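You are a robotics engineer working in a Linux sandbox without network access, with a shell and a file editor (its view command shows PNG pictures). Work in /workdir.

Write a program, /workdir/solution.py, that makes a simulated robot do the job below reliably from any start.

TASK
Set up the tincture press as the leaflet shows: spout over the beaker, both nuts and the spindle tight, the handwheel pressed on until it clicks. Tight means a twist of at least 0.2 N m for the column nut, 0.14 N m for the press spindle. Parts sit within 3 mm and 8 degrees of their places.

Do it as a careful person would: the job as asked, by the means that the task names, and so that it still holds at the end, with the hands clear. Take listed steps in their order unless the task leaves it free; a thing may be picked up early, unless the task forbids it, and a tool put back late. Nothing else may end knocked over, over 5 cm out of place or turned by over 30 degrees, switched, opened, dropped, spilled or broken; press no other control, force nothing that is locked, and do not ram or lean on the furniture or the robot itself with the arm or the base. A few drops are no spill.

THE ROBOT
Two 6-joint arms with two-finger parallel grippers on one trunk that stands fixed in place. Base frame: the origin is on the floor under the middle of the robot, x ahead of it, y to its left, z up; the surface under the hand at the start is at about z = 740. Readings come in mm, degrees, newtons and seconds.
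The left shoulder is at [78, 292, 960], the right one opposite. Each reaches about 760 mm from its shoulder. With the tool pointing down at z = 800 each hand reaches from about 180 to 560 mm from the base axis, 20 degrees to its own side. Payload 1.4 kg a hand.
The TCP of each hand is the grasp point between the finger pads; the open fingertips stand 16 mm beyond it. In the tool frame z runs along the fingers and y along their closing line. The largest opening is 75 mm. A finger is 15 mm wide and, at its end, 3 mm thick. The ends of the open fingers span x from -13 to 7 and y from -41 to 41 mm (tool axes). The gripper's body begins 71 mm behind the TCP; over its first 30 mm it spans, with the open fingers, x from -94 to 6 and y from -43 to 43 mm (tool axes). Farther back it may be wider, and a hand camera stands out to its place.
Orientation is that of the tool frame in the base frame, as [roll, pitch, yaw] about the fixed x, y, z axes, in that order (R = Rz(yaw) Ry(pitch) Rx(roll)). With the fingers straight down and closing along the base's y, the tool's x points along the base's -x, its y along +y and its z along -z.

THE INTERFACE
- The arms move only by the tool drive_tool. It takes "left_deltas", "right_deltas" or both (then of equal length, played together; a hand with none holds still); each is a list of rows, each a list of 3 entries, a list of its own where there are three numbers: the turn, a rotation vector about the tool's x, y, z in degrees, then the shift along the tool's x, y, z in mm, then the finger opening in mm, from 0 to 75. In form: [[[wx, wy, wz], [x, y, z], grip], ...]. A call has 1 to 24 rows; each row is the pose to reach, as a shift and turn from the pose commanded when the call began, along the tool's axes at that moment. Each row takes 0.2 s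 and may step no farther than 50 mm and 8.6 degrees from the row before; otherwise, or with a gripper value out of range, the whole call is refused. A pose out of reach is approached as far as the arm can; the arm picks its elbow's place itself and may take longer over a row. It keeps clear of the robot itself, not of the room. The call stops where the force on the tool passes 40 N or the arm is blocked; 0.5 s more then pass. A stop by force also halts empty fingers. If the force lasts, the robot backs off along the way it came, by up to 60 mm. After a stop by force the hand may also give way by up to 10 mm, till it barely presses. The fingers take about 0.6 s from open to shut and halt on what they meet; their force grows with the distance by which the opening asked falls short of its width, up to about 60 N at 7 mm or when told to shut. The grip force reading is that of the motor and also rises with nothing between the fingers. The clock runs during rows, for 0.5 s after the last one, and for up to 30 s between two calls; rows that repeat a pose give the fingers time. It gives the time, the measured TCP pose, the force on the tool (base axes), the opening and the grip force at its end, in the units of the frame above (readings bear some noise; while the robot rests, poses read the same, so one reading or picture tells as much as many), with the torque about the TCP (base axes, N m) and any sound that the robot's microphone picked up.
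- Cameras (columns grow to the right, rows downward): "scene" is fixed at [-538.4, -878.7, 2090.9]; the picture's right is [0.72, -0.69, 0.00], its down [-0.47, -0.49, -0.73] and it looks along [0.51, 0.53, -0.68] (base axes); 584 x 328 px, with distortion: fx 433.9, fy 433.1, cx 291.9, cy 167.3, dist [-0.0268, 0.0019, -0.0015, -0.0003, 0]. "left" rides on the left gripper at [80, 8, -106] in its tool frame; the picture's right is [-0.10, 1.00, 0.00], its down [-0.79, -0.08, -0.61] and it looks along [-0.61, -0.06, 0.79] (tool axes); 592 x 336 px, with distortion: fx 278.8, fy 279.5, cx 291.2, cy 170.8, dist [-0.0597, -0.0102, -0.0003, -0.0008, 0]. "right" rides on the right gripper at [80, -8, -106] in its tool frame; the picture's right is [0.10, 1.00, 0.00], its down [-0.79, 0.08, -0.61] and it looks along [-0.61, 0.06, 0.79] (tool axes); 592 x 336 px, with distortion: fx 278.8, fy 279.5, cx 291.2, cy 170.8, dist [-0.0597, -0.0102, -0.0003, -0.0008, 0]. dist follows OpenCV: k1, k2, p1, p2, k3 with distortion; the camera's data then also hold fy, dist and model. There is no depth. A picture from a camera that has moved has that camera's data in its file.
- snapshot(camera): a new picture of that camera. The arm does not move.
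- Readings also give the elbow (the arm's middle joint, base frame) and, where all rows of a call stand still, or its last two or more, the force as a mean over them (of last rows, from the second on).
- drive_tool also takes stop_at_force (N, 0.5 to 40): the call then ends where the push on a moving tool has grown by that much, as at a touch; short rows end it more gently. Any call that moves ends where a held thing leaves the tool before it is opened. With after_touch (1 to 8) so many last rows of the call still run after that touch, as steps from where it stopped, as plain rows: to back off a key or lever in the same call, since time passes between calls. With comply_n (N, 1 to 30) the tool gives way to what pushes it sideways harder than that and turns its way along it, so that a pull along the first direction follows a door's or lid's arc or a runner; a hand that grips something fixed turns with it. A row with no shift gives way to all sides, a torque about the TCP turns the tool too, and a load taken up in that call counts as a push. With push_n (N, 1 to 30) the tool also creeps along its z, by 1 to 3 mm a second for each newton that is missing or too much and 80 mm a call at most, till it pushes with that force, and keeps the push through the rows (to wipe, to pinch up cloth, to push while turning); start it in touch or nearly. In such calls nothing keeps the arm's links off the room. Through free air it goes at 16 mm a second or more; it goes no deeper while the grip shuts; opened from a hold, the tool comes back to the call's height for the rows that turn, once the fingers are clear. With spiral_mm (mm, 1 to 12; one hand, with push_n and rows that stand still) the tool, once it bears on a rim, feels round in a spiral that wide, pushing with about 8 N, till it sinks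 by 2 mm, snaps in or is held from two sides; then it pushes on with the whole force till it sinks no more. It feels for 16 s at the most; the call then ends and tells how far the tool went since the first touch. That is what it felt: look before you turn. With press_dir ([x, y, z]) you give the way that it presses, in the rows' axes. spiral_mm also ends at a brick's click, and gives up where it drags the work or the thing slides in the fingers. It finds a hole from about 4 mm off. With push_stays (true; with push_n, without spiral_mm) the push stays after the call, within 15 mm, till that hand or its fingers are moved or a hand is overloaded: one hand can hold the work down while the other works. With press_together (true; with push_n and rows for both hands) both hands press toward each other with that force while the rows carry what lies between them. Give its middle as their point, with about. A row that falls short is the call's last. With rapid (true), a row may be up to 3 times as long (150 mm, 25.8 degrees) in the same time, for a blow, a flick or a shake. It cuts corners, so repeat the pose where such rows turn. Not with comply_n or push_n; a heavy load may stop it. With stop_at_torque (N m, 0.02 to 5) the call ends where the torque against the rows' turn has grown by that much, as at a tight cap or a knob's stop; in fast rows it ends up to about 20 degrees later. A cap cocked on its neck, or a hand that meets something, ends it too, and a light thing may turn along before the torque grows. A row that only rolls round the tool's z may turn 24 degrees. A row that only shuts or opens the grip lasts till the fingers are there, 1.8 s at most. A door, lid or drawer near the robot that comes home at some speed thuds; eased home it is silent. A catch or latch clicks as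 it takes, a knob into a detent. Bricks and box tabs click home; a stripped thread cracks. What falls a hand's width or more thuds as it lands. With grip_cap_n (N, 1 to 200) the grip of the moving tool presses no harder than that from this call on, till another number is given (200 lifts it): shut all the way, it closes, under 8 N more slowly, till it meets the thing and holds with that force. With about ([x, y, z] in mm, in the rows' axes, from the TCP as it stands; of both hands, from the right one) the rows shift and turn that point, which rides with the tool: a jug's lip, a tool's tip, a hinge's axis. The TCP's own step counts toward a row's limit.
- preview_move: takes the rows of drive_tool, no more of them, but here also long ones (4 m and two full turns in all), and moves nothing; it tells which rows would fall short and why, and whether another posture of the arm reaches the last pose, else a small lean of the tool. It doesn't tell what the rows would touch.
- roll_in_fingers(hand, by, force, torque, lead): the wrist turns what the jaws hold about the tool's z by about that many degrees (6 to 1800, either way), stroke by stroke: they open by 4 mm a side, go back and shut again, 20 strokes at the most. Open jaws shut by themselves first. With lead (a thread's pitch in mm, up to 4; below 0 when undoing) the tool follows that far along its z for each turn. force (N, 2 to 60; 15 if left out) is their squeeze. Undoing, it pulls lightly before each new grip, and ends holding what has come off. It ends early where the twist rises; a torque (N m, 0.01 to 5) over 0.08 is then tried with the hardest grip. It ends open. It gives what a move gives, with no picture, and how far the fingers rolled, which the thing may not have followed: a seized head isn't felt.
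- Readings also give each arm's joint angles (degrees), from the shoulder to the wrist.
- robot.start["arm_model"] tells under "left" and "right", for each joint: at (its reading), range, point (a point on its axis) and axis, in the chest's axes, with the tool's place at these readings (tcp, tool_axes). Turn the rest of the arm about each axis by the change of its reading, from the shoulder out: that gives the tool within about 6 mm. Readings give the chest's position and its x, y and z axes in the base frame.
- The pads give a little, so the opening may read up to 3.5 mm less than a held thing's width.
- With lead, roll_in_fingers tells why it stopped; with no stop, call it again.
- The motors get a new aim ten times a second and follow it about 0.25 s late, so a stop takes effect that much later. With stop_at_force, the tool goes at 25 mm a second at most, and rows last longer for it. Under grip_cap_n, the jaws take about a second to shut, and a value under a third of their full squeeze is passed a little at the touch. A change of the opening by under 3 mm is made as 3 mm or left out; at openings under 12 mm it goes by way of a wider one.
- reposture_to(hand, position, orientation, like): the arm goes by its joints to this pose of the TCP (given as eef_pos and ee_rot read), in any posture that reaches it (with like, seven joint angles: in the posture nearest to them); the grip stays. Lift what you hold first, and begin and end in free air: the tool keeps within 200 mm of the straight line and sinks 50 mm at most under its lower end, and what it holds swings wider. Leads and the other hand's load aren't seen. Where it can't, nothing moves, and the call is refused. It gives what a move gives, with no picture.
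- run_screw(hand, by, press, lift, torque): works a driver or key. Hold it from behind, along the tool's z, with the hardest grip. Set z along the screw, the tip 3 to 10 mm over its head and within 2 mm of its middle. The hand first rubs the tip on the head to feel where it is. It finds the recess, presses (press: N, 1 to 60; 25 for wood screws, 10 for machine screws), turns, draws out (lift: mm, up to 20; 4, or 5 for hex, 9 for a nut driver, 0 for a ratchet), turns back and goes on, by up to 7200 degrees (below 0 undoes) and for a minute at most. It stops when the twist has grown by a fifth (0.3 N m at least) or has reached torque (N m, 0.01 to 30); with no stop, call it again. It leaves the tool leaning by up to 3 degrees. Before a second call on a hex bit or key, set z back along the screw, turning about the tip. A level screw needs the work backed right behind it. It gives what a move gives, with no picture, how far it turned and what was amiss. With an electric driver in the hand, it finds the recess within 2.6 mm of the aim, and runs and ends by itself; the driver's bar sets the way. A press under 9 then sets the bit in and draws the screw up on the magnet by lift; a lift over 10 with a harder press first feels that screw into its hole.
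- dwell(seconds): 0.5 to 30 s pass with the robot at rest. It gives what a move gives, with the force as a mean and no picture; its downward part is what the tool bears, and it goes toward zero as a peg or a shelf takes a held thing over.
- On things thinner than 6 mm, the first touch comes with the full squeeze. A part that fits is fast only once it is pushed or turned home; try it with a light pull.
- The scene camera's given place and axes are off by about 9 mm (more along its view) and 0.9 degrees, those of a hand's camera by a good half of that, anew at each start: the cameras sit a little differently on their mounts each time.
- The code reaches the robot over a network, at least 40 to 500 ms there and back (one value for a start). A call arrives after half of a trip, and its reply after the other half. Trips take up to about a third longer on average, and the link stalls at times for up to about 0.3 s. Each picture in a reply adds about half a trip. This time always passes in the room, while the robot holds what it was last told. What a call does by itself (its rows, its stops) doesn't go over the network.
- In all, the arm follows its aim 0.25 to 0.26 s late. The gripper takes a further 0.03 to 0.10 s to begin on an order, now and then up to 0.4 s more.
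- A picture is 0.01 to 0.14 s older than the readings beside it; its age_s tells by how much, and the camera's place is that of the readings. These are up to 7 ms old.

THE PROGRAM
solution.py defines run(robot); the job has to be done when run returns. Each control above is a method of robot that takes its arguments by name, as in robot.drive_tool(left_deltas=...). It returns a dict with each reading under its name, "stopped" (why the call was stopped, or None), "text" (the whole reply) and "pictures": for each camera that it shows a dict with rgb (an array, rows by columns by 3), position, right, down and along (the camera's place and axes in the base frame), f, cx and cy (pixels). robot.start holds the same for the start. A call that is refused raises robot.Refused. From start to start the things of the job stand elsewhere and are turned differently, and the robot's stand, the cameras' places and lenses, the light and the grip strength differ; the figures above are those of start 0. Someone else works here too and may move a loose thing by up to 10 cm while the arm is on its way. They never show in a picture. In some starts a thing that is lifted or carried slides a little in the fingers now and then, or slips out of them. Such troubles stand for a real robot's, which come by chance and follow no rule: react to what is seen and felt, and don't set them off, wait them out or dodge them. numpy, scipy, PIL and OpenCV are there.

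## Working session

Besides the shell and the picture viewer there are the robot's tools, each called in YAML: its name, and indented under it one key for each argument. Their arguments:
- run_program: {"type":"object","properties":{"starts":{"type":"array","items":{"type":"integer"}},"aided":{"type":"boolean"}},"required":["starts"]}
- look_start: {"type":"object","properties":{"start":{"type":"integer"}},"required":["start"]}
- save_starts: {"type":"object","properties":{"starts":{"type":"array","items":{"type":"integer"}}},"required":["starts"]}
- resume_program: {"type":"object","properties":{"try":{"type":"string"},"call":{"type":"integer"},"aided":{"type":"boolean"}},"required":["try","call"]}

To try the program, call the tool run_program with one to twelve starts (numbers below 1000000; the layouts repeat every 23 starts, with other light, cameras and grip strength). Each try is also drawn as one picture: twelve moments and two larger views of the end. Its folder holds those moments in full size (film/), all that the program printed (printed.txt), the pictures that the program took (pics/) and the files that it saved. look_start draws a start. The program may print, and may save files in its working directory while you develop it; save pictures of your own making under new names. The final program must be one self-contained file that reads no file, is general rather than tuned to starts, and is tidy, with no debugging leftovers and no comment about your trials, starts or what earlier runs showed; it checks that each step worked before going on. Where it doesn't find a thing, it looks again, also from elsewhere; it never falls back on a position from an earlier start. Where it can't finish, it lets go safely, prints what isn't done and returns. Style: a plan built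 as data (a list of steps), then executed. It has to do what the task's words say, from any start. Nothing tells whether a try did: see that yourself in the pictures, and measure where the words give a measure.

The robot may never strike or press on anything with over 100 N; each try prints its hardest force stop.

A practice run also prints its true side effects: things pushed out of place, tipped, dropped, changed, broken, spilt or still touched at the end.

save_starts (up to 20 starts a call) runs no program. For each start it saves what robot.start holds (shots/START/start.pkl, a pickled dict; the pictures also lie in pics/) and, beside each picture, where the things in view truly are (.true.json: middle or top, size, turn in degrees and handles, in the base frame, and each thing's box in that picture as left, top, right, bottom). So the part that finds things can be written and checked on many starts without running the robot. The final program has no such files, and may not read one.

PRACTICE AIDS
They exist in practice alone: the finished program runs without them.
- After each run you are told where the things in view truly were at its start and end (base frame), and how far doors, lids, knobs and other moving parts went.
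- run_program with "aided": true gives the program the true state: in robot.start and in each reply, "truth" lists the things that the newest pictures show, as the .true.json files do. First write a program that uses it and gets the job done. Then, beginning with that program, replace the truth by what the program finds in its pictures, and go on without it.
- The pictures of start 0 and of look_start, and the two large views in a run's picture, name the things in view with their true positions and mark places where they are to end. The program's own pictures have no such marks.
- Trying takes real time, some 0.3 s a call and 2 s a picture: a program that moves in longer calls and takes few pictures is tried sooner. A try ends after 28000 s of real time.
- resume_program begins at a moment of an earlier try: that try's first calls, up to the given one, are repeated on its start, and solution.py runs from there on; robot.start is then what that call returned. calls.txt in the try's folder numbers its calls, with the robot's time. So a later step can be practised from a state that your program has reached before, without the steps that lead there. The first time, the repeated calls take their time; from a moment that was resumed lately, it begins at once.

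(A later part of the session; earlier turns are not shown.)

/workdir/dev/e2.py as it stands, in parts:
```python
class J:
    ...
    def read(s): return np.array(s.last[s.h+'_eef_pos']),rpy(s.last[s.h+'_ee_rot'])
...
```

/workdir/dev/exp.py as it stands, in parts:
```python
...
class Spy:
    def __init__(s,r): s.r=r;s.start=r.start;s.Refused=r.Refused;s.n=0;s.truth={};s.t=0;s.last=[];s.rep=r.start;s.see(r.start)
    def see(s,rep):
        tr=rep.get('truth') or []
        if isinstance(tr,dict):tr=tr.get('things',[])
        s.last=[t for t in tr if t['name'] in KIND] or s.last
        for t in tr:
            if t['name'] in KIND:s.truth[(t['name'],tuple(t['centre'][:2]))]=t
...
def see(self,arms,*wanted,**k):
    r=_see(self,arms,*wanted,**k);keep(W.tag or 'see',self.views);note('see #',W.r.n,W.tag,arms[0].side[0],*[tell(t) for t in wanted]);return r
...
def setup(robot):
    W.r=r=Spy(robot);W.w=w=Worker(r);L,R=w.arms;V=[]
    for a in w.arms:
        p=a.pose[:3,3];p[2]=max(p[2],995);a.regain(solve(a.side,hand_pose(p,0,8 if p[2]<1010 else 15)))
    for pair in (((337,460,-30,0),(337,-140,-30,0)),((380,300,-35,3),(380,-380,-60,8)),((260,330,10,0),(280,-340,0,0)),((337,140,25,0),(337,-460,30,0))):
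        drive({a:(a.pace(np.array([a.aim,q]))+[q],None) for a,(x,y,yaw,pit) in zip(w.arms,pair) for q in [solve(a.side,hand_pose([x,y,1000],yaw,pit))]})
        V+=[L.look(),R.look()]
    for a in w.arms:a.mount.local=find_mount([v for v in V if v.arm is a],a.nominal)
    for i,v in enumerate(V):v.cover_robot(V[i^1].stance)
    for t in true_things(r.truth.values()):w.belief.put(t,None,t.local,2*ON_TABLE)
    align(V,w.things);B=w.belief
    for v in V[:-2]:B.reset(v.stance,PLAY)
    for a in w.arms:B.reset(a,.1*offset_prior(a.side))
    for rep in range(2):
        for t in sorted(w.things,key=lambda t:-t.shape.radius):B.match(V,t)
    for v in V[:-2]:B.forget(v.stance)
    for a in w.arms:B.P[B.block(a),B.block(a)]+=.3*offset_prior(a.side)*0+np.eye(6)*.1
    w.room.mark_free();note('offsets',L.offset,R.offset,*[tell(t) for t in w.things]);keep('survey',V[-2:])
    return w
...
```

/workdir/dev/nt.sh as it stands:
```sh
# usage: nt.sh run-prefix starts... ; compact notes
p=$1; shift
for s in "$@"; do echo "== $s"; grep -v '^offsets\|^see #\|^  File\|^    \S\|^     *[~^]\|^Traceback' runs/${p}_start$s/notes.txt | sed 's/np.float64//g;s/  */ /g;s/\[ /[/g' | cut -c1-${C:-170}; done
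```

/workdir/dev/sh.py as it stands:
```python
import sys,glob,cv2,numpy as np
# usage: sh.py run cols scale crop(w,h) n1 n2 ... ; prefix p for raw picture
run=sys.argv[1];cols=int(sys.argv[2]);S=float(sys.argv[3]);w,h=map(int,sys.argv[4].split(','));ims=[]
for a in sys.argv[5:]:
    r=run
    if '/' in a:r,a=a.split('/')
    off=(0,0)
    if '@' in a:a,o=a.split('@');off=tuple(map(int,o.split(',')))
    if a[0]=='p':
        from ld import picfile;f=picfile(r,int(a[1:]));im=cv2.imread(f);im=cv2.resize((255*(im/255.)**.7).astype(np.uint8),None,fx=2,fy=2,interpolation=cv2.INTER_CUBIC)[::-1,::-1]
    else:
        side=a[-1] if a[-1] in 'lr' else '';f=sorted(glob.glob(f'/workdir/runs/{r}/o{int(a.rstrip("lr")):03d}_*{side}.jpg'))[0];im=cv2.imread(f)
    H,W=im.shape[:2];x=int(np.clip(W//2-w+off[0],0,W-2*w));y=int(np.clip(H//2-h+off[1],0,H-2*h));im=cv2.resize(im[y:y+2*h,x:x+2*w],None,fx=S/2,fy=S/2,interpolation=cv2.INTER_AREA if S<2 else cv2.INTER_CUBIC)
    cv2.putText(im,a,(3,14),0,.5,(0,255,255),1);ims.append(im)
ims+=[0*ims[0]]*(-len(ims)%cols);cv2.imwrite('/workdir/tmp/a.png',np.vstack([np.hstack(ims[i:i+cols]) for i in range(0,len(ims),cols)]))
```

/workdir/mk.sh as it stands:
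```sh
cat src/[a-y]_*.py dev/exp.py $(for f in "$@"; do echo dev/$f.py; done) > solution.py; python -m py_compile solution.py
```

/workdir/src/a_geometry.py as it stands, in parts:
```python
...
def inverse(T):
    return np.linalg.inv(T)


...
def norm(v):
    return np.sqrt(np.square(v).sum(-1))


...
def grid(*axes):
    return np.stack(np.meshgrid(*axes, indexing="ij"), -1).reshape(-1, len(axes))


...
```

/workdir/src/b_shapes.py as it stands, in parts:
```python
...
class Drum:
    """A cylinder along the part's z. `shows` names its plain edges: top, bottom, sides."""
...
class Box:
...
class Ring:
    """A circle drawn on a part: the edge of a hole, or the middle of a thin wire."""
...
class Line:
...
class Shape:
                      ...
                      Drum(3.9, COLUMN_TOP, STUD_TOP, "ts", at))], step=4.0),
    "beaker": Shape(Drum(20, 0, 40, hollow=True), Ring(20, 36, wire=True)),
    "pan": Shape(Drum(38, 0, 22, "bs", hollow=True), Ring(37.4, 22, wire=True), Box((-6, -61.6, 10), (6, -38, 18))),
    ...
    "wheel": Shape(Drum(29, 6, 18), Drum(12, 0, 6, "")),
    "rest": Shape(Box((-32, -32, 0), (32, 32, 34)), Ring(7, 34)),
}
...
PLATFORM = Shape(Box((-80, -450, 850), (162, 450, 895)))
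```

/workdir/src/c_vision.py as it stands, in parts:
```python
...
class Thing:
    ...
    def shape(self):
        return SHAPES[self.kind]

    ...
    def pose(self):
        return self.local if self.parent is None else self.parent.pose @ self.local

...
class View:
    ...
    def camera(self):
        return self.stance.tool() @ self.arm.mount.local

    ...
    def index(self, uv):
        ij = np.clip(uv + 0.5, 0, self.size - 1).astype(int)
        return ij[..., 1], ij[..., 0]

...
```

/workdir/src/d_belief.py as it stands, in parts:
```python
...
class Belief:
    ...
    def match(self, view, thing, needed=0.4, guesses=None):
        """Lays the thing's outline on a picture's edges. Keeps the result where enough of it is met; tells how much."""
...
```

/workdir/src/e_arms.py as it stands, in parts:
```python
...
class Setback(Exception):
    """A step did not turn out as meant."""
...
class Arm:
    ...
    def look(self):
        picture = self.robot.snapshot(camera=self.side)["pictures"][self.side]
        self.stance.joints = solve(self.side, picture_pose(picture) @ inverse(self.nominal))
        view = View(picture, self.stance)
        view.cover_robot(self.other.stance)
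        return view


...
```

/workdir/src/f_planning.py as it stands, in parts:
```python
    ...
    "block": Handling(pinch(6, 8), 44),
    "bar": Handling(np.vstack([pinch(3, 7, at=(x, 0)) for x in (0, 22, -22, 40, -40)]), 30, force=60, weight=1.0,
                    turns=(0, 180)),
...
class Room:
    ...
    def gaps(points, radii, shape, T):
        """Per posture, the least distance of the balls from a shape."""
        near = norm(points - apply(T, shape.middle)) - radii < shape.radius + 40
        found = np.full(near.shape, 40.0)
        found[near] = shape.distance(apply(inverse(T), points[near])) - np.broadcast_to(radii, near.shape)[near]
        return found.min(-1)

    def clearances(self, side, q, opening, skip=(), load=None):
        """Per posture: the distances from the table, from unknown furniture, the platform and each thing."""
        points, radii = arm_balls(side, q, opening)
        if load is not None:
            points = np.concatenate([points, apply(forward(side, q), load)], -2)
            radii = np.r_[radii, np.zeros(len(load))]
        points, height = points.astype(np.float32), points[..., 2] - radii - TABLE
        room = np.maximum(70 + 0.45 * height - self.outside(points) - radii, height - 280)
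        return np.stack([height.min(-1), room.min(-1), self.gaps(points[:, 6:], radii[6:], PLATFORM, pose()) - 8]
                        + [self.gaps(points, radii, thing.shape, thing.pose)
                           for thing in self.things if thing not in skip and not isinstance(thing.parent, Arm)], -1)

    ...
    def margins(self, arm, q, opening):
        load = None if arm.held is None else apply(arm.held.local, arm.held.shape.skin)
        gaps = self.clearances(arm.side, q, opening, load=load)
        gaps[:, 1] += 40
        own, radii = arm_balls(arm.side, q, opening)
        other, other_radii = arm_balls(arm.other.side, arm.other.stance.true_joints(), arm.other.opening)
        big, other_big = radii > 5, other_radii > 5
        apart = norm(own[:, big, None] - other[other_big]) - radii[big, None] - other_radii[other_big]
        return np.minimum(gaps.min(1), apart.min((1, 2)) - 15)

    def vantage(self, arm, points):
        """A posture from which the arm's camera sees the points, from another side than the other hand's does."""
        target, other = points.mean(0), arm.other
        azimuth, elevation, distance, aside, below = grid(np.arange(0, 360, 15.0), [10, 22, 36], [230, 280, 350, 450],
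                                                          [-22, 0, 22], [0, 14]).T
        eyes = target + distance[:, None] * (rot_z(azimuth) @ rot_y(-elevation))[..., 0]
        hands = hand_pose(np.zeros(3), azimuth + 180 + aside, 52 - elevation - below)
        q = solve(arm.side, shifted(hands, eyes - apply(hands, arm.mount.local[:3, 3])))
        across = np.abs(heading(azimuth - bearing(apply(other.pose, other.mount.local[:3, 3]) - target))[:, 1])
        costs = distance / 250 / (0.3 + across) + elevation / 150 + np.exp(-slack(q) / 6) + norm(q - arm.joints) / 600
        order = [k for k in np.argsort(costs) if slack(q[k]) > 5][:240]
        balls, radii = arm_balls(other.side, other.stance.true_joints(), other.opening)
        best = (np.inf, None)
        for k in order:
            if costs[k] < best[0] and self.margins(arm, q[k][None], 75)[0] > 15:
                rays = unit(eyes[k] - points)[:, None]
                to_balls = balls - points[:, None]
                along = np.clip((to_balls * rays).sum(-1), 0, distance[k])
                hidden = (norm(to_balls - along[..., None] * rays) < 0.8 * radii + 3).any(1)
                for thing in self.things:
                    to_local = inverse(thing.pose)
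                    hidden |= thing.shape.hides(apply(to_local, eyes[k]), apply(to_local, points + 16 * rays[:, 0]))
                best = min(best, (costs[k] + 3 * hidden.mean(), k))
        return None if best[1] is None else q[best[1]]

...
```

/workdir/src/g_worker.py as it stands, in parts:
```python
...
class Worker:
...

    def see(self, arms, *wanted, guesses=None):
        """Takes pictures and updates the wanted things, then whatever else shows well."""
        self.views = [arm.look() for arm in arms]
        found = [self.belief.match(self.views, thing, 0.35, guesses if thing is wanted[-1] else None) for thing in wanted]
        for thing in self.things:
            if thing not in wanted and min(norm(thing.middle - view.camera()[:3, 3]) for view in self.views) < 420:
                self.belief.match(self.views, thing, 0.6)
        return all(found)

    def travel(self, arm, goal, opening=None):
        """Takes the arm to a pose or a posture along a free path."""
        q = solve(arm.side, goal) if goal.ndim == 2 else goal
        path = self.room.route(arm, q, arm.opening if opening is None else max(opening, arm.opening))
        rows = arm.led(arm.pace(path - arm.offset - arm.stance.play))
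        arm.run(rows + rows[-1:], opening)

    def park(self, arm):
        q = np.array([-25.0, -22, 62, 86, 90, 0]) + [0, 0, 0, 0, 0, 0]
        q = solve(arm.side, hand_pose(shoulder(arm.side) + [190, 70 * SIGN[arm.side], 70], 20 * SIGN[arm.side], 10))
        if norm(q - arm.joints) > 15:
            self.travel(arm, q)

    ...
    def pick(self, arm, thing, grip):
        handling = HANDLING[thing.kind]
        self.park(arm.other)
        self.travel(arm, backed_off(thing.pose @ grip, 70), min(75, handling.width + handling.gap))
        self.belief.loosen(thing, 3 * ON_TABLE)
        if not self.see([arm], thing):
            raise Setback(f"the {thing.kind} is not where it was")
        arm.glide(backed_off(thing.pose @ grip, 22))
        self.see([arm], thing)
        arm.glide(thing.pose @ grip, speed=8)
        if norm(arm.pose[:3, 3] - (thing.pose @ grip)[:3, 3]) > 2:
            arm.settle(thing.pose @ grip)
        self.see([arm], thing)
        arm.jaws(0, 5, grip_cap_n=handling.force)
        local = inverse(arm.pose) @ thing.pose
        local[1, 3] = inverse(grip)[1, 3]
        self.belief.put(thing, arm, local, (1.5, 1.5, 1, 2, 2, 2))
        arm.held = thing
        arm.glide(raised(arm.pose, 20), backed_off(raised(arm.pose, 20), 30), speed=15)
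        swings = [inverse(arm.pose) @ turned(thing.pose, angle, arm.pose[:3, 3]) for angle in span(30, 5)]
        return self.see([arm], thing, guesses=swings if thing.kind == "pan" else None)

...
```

View /workdir/tmp/a.png

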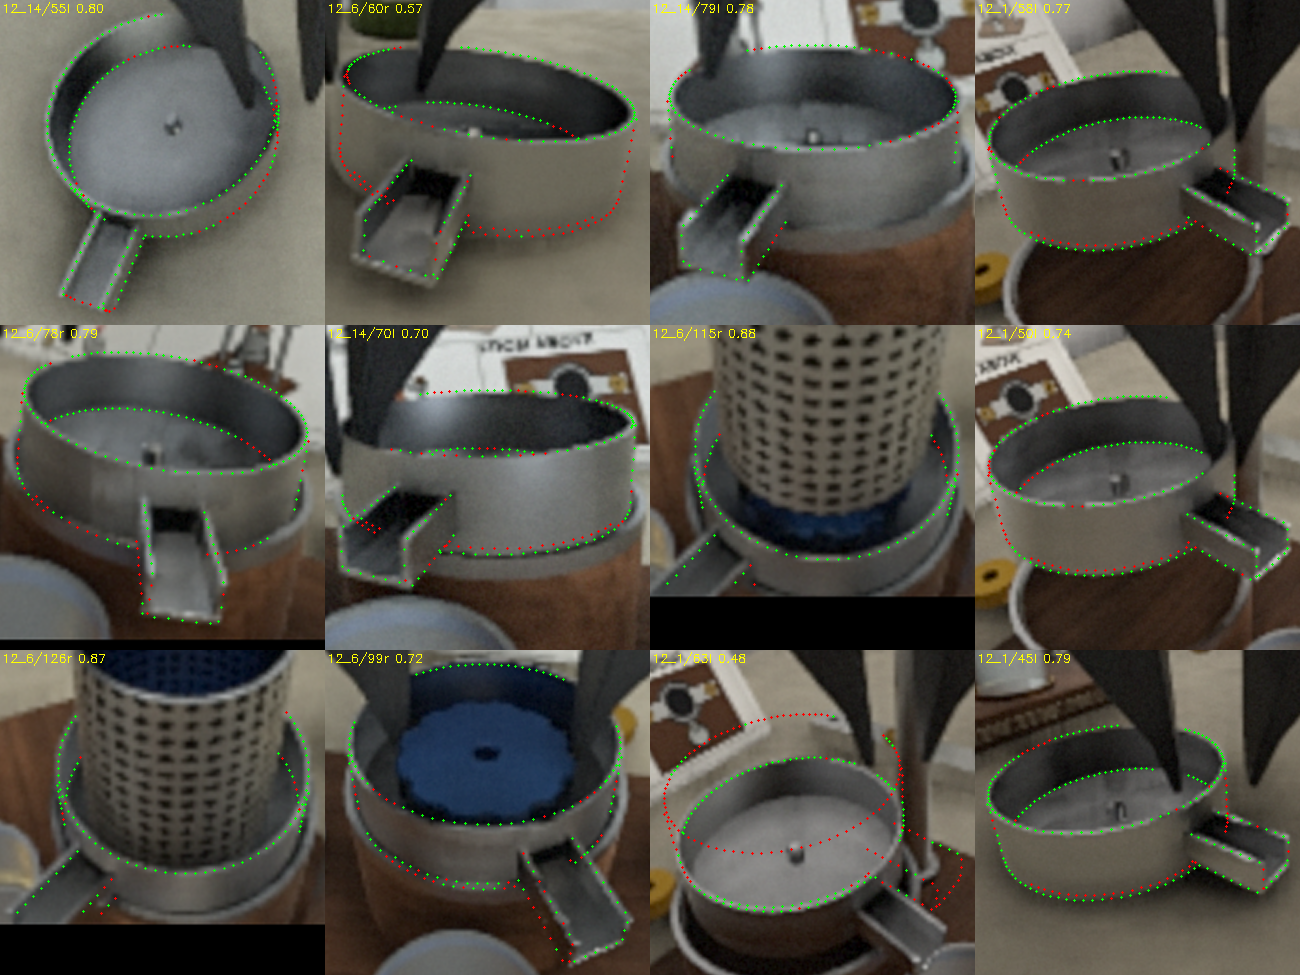

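```bash
cd /workdir && python - <<'E'
p='src/b_shapes.py';s=open(p).read()
a=s.index('    "beaker": Shape(');b=s.index('    "rest": Shape(')
s=s[:a]+'''    "beaker": Shape(Drum(20, 0, 39.6, hollow=True), Ring(20, 31.9, near_half=True), Ring(20, 35.7, near_half=True)),
    "pan": Shape(Drum(38, 0, 22, "s", hollow=True), Ring(38, 0, near_half=True), Ring(36.7, 1.6),
                 Ring(37.4, 21.6, wire=True), Box((-7, -62, 5), (7, -38, 6.5), False),
                 Line((-6.3, -61.8, 5.7), (6.3, -61.8, 5.7), True),
                 *[line for x in (-6.3, 6.3) for line in (
                     Line((x, -38, 13.8), (x, -61.8, 13.8), True), Line((x, -61.8, 13.8), (x, -61.8, 5), True),
                     Line((1.1 * x, -38, 5), (1.1 * x, -61.8, 5)))], step=2.5),
    "plate": Shape(Drum(26.3, 0.3, 10, "tb"), Ring(3.8, 9.7)),
    "basket": Shape(Drum(29, 0, 70, "bs", hollow=True), Ring(28.4, 70, wire=True)),
    "herb": Shape(Drum(23.7, 1, 47), Ring(24, 24, wire=True, near_half=True)),
    "piston": Shape(Drum(26.4, 0, 12), Drum(10.8, 12, 29.5, "ts")),
    "block": Shape(Drum(22, 0, 24), Ring(7.6, 24)),
    "bar": Shape(Box((-88, -15, 0), (88, 15, 17.8)), Drum(13.8, 17.8, 22, "tb"), Ring(8.2, 22),
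                 Ring(4.3, 17.8, (72, 0)), Ring(4.3, 17.8, (-72, 0))),
    "nut": Shape(Drum(13.9, 4, 14), Drum(8.5, 0, 4, ""), Ring(4.0, 14), step=2.0),
    "spindle": Shape(Drum(6.2, 0, 58, "bs"), Drum(13, 58, 73), Drum(3.7, 73, 84.7, "ts"), step=2.0),
    "wheel": Shape(Drum(28.8, 6, 18), Drum(12, 0, 6, "")),
'''+s[b:]
open(p,'w').write(s)

p='src/f_planning.py';s=open(p).read()
s=s.replace("at=(x, 0)) for x in (0, 22, -22, 40, -40)])","at=(x, 0)) for x in (0,)])")
s=s.replace('''        return np.stack([height.min(-1), room.min(-1), self.gaps(points[:, 6:], radii[6:], PLATFORM, pose()) - 8]''','''        platform = self.gaps(points[:, 6:], (radii + np.where(radii > 34, 22, 6))[6:], PLATFORM, pose())
        return np.stack([height.min(-1), room.min(-1), platform]''')
s=s.replace("apart.min((1, 2)) - 15)","apart.min((1, 2)) - 50)")
s=s.replace("grid(np.arange(0, 360, 15.0), [10, 22, 36], [230, 280, 350, 450],\n                                                          [-22, 0, 22], [0, 14]).T","grid(np.arange(0, 360, 15.0), [15, 28, 42], [260, 320, 390, 480],\n                                                          [-24, 0, 24], [12, 20]).T")
s=s.replace("52 - elevation - below)","52 - elevation + below)")
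s=s.replace("+ elevation / 150 + np.exp","+ np.abs(elevation - 28) / 80 + np.exp")
s=s.replace("self.margins(arm, q[k][None], 75)[0] > 15","self.margins(arm, q[k][None], 0)[0] > 25")
s=s.replace("[:240]","[:400]")
open(p,'w').write(s)

p='src/g_worker.py';s=open(p).read()
a=s.index('    def see(');b=s.index('    def travel(')
s=s[:a]+'''    def see(self, arms, *wanted, guesses=None):
        """Takes pictures and updates the wanted things, then whatever else shows well."""
        self.views = [arm.look() for arm in arms]
        for thing in wanted:
            thing.support = 0.0
        for view in self.views:
            for thing in wanted:
                tried = guesses if thing is wanted[-1] and view is self.views[0] else None
                thing.support = max(thing.support, self.belief.match(view, thing, 0.4, tried))
            for thing in self.things:
                if thing not in wanted and norm(thing.middle - view.camera()[:3, 3]) < 420:
                    self.belief.match(view, thing, 0.65)
        return all(thing.support >= 0.4 for thing in wanted)

'''+s[b:]
s=s.replace('''        q = np.array([-25.0, -22, 62, 86, 90, 0]) + [0, 0, 0, 0, 0, 0]
''','')
s=s.replace('''        local = inverse(arm.pose) @ thing.pose
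        local[1, 3]''','''        if not -5 < arm.opening - handling.width < 3:
            raise Setback(f"the jaws missed the {thing.kind}")
        local = inverse(arm.pose) @ thing.pose
        local[1, 3]''')
open(p,'w').write(s)

p='dev/exp.py';s=open(p).read()
s=s.replace("for t in sorted(w.things,key=lambda t:-t.shape.radius):B.match(V,t)","for t in sorted(w.things,key=lambda t:-t.shape.radius):t.support=max([B.match(v,t,.5) for v in V])")
open(p,'w').write(s)
E
grep -n "Ring\|wire" src/c_vision.py src/d_belief.py | head -3; grep -h "in hand\|open" runs/012_start*/notes.txt | head -20; cat runs/014_start13/calls.txt | sed -n 10,40p
```

```text
src/c_vision.py:142:    def find_edges(self, uv, normals, wire, reach):
src/c_vision.py:150:        strength, steps = np.where(wire[:, None], line, step_edge), steps[4:-4]
src/c_vision.py:179:        points, directions, wire = thing.shape.outline(apply(inverse(T), eye))
  held # 24 t 33.5 l at [ 311.3 -135.5  815.4]  defl [ 0.2 -1.7  0.2  1.1  0.1  0.2] W [-5.26, 7.57, 4.89, -1.12, -0.77, 0.07] open 39.4 14.1
  in hand [20.2  0.1 33.9] pitch 34.65545827448787
  down # 33 t 50.4 l at [469.4  57.3 800.7]  defl [ 0.   0.4 -0.1 -0.   0.   0. ] W [2.28, -1.74, -1.12, 0.32, 0.42, 0.1] open 39.4 14.9
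  press4 # 35 t 53.8 l at [468.3  56.6 795.2]  defl [-0.1  0.9  1.2  1.7 -0.4  0. ] W [-3.24, 2.64, -3.46, -0.57, -0.76, -0.16] open 39.4 14.4
  held # 48 t 70.5 l at [300.1 115.5 808.4]  defl [-0.1 -1.3 -0.5  0.1 -0.2 -0.4] W [-2.24, 2.47, 7.5, -0.08, -0.17, -0.06] open 3.6 32.9
  in hand [ 9.3 36.6 23.3] pitch 29.445366088234124
  down # 57 t 90.6 l at [509.8  20.  857.4]  defl [0.2 2.7 0.1 0.2 2.3 0.2] W [12.84, -7.65, -4.45, 1.84, 2.5, -0.38] open 3.6 32.9
  press4 # 59 t 94.0 l at [508.   20.2 856.3]  defl [0.3 4.2 1.5 2.1 2.8 0.4] W [8.31, -6.0, -9.78, 1.28, 1.49, -0.12] open 3.6 33.2
    arm=w.fetch(t,seats,entry+14);st(arm,'held');note('  in hand',t.local[:3,3],'pitch',180-tilt_of(arm.pose))
  held # 24 t 40.0 r at [ 386.2 -249.5  819.3]  defl [-0.  -0.8  0.6  0.7  0.3  0.1] W [-7.39, -1.43, 3.88, 0.2, -1.02, 0.05] open 39.5 15.6
  in hand [19.2 -1.4 29.1] pitch 39.47889211687098
  down # 33 t 61.6 r at [485.9  68.1 797. ]  defl [-0.1  0.2  0.  -0.2 -0.  -0. ] W [0.75, 0.54, -0.58, -0.1, 0.09, -0.06] open 39.5 15.7
  press4 # 35 t 65.6 r at [485.2  67.5 795. ]  defl [-0.1  1.7  1.   0.8 -1.4  0.1] W [-0.6, -1.33, -4.91, 0.31, -0.32, 0.21] open 39.5 15.1
  held # 64 t 132.6 l at [378.4 445.4 803.4]  defl [-0.2 -1.2  0.9 -0.7 -0.3 -0.3] W [-9.72, -3.34, 4.09, 0.65, -1.76, -0.04] open 3.2 29.4
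  in hand [ 10.9 -35.5  19.2] pitch 38.047592413304386
  down # 73 t 153.6 l at [540.7  64.9 827.3]  defl [ 0.   0.2 -0.  -0.4  0.  -0. ] W [0.67, -0.4, -0.61, 0.04, 0.01, 0.01] open 3.2 29.9
  press4 # 75 t 157.7 l at [540.5  64.2 824.4]  defl [-0.1  1.6  0.6  3.1 -0.1 -0.5] W [3.17, -1.55, -3.34, 0.47, 0.81, 0.15] open 3.2 28.7
    arm=w.fetch(t,seats,entry+14);st(arm,'held');note('  in hand',t.local[:3,3],'pitch',180-tilt_of(arm.pose))
    arm=w.fetch(t,seats,entry+14);st(arm,'held');note('  in hand',t.local[:3,3],'pitch',180-tilt_of(arm.pose))
  held # 24 t 34.0 r at [ 308.1 -286.4  821.5]  defl [-0.2 -0.9 -0.8  0.5 -0.4 -0.4] W [-0.33, -1.65, 6.33, 0.17, 0.21, 0.17] open 39.2 13.5
10 13.2 s snapshot
11 13.7 s snapshot
12 16.2 s drive_tool
13 16.6 s snapshot
14 17.1 s snapshot
15 22.3 s drive_tool
16 24.7 s drive_tool
17 25.1 s snapshot
18 27.3 s drive_tool
19 27.6 s snapshot
20 29.9 s drive_tool
21 33.6 s drive_tool
22 34.0 s snapshot
23 36.3 s drive_tool
24 38.4 s drive_tool
25 38.7 s snapshot
26 42.1 s drive_tool
27 46.0 s drive_tool
28 46.4 s snapshot
29 47.0 s snapshot
30 51.4 s drive_tool
31 51.7 s snapshot
32 52.3 s snapshot
33 56.5 s drive_tool
34 56.9 s snapshot
35 57.4 s snapshot
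36 61.5 s drive_tool
37 61.9 s snapshot
38 62.4 s snapshot
39 64.9 s drive_tool
40 65.3 s snapshot
```

```bash
cd /workdir && cat dev/x2.py; C=150 sh dev/nt.sh 012 6 | grep -v "held #\|down #" | tail -42
```

```text
STACK=[('beaker',(0,-45.5,18),4,0),('pan',(0,22,64),4,0),('plate',(0,22,66),21,0),('basket',(0,22,66),21,0),('herb',(0,22,106),31,30),('piston',(0,22,124),13,0),('block',(0,22,150),5,0)]
def rel(t,seat):
    D=inverse(seat)@t.pose;return D[:3,3],rotvec(D[:3,:3])
def lower(w,arm,t,seat,entry,near):
    base=get('base');goal=lambda h:raised(base.pose@seat,h)@inverse(t.local)
    w.travel(arm,goal(entry+14));w.see([arm],base,t,*near);note('  rel',*rel(t,base.pose@seat))
    for k in range(3):
        arm.settle(goal(entry+3),speed=8);w.see([arm],base,t,*near);e=rel(t,base.pose@seat);note('  rel',*e)
        if norm(e[0][:2])<.7:break
    arm.settle(goal(0),speed=3,size=1.1);st(arm,'down');w.see([arm],base,t,*near);note('  rel',*rel(t,base.pose@seat))
    return goal
def press(w,arm,t,seat,F,near,size=1.3):
    base=get('base');q=arm.joints_for(base.pose@seat@inverse(t.local))+arm.strain(t.position,(0,0,-F))
    arm.run([q]+arm.shaken(q,size));st(arm,f'press{F}');w.see([arm],base,t,*near);note('  rel',*rel(t,base.pose@seat))
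@guard
def run(robot):
    w=setup(robot);base=get('base');near=[]
    for k,p,entry,drop in STACK:
        t=get(k);W.tag=k;seat=pose(p=p);seats=base.pose@seat@turns_of(t)
        arm=w.fetch(t,seats,entry+14);st(arm,'held');note('  in hand',t.local[:3,3],'pitch',180-tilt_of(arm.pose))
        c=w.room.seat_costs(arm.side,t,seats,inverse(t.local)[None],entry+14)[:,0];note('  cost',c.min());seat=seat@turns_of(t)[c.argmin()]
        lower(w,arm,t,seat,entry,near[-1:])
        if not drop:press(w,arm,t,seat,4,near[-1:])
        w.let_go(arm,base,raised(inverse(base.pose)@t.pose,-drop),(2,2,2,2,2,2));w.see([arm],base,t);note('  placed',*rel(t,base.pose@seat),[x for x in W.r.last if KIND[x['name']]==k]);near.append(t)
    w.park(arm)
 rel [-0.1 -1.1 -1.9] [-0.3 0.1 -0.1]
 placed [0.5 -1.4 -1.3] [0.1 0.2 -0.3] [{'name': 'drip pan', 'centre': [467.0, -230.0, 813.0], 'size': [76.0, 100.0, 22.0], 'yaw': -64.0, 'tilt': 0, '
 in hand [7.1 -1.6 24.1] pitch 15.264557366446013
 cost 2.6861643544752445
 rel [3.8 1.1 36.8] [-0.7 -0.7 -0.6]
 rel [0.8 -0.9 22.5] [-0.2 -0.1 0. ]
 rel [1.9 -2.3 24.3] [-0.2 -0.3 0.1]
 rel [1.2 -0.1 22.8] [0. -0. 0.1]
 rel [3. -2.7 6.7] [-0.8 -0.7 0. ]
 press4 # 98 t 185.8 r at [477.3 -223.5 826.7] defl [-0.1 0.8 0.4 1.6 -0.1 -0.1] W [1.68, -0.07, -1.79, -0.03, 0.63, 0.01] open 50.8 27.9
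 rel [0.6 -0.7 -3.1] [-0.1 0. -0.1]
 placed [0.1 -1.9 -4.4] [2.5 0.8 -0.1] [{'name': 'drain plate', 'centre': [477.0, -225.0, 810.0], 'size': [53.0, 53.0, 10.0], 'yaw': 64.0, 'tilt': 0, 
 in hand [20.6 -1.6 59.2] pitch 18.50270840010478
 cost 0.24835510971541774
 rel [0.7 -0.3 33. ] [-0.3 -0.2 -0.3]
 rel [1. -0.8 23. ] [-0.2 -0.2 0.1]
 rel [-1.2 -2.6 23.1] [-0.4 -0.1 0.1]
 rel [-0.3 -1.2 23.1] [-0.3 -0.1 -0.1]
 rel [-0.3 -1.3 1.7] [-0.2 0.2 -0.1]
 press4 # 122 t 227.4 r at [473.9 -224. 868.2] defl [0.1 1.2 0.5 0.6 0.8 0.1] W [2.23, 0.62, -3.47, -0.23, 0.54, 0.03] open 58.0 19.6
 rel [-0.6 -2.1 0.9] [-0.5 0.5 -0.2]
 placed [0.1 -1.9 -1.8] [-0. -0.4 -0.1] [{'name': 'press basket', 'centre': [476.0, -223.0, 840.0], 'size': [58.0, 58.0, 70.0], 'yaw': -123.0, 'tilt':
 in hand [34.5 -1.3 31.2] pitch 54.13880747652287
 cost 1.3176562265036855
 rel [4.6 -4.4 40.8] [-0.2 -0.9 1.1]
 rel [1.6 -1.4 32.2] [-0.2 -0.5 0.3]
 rel [0.8 -0.4 33.1] [-0.2 -0.3 -0.2]
 rel [0.8 -0.2 33.2] [-0.1 -0.3 -0.1]
 rel [-0.8 -0.5 3.4] [-0.3 0.2 -0.1]
 placed [0.5 0.8 -26.5] [-1.5 -2.1 -0.1] [{'name': 'herb bundle', 'centre': [478.0, -224.0, 839.0], 'size': [48.0, 49.0, 48.0], 'yaw': -169.0, 'tilt':
 in hand [31.8 -0. 23.8] pitch 52.096352246041704
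 cost 0.2895787622567276
 rel [3. 2.4 25.4] [-0. -0.2 0.8]
 rel [2.7 -0.1 16.6] [-0.1 -0.5 0.2]
 rel [1. -0.9 16.6] [-0.2 -0.3 -0. ]
 rel [0. 0.3 15.9] [-0.3 -0.2 0. ]
 rel [-1.4 0.3 0.6] [1.1 -0.1 -0.1]
 press4 # 168 t 314.9 r at [460.3 -225.8 882.8] defl [0. -0. -0.2 0.1 0.3 -0.1] W [1.05, 0.51, 0.7, -0.14, 0.33, -0.08] open 0.0 5.5
 rel [-13.7 20.6 -24.8] [5.1 3.2 0.1]
 placed [-9.9 16.5 -25.5] [3.8 3.5 0.1] [{'name': 'press piston', 'centre': [484.0, 93.0, 755.0], 'size': [53.0, 53.0, 30.0], 'yaw': 104.0, 'tilt': 0,
<run_path>.Setback: the block is not where it was
```

```bash
cd /workdir && python dev/sh.py 012_start6 3 0.8 540,320 p93 p99 p117 p137 p141 p159 && cat dev/lay.py | head -5
```

```text
from off import *
COL=dict(base=(60,60,140),beaker=(200,200,120),pan=(150,150,150),plate=(220,220,220),basket=(100,100,100),herb=(40,140,60),piston=(230,230,255),block=(40,80,180),bar=(180,180,180),nut=(0,200,255),spindle=(255,160,160),wheel=(255,100,0),rest=(0,0,255))
K=.21
def px(p):return np.c_[(820-p[...,1])*K,(860-p[...,0])*K].astype(np.int32)
def draw(T,title,extra=(),s=None):
```

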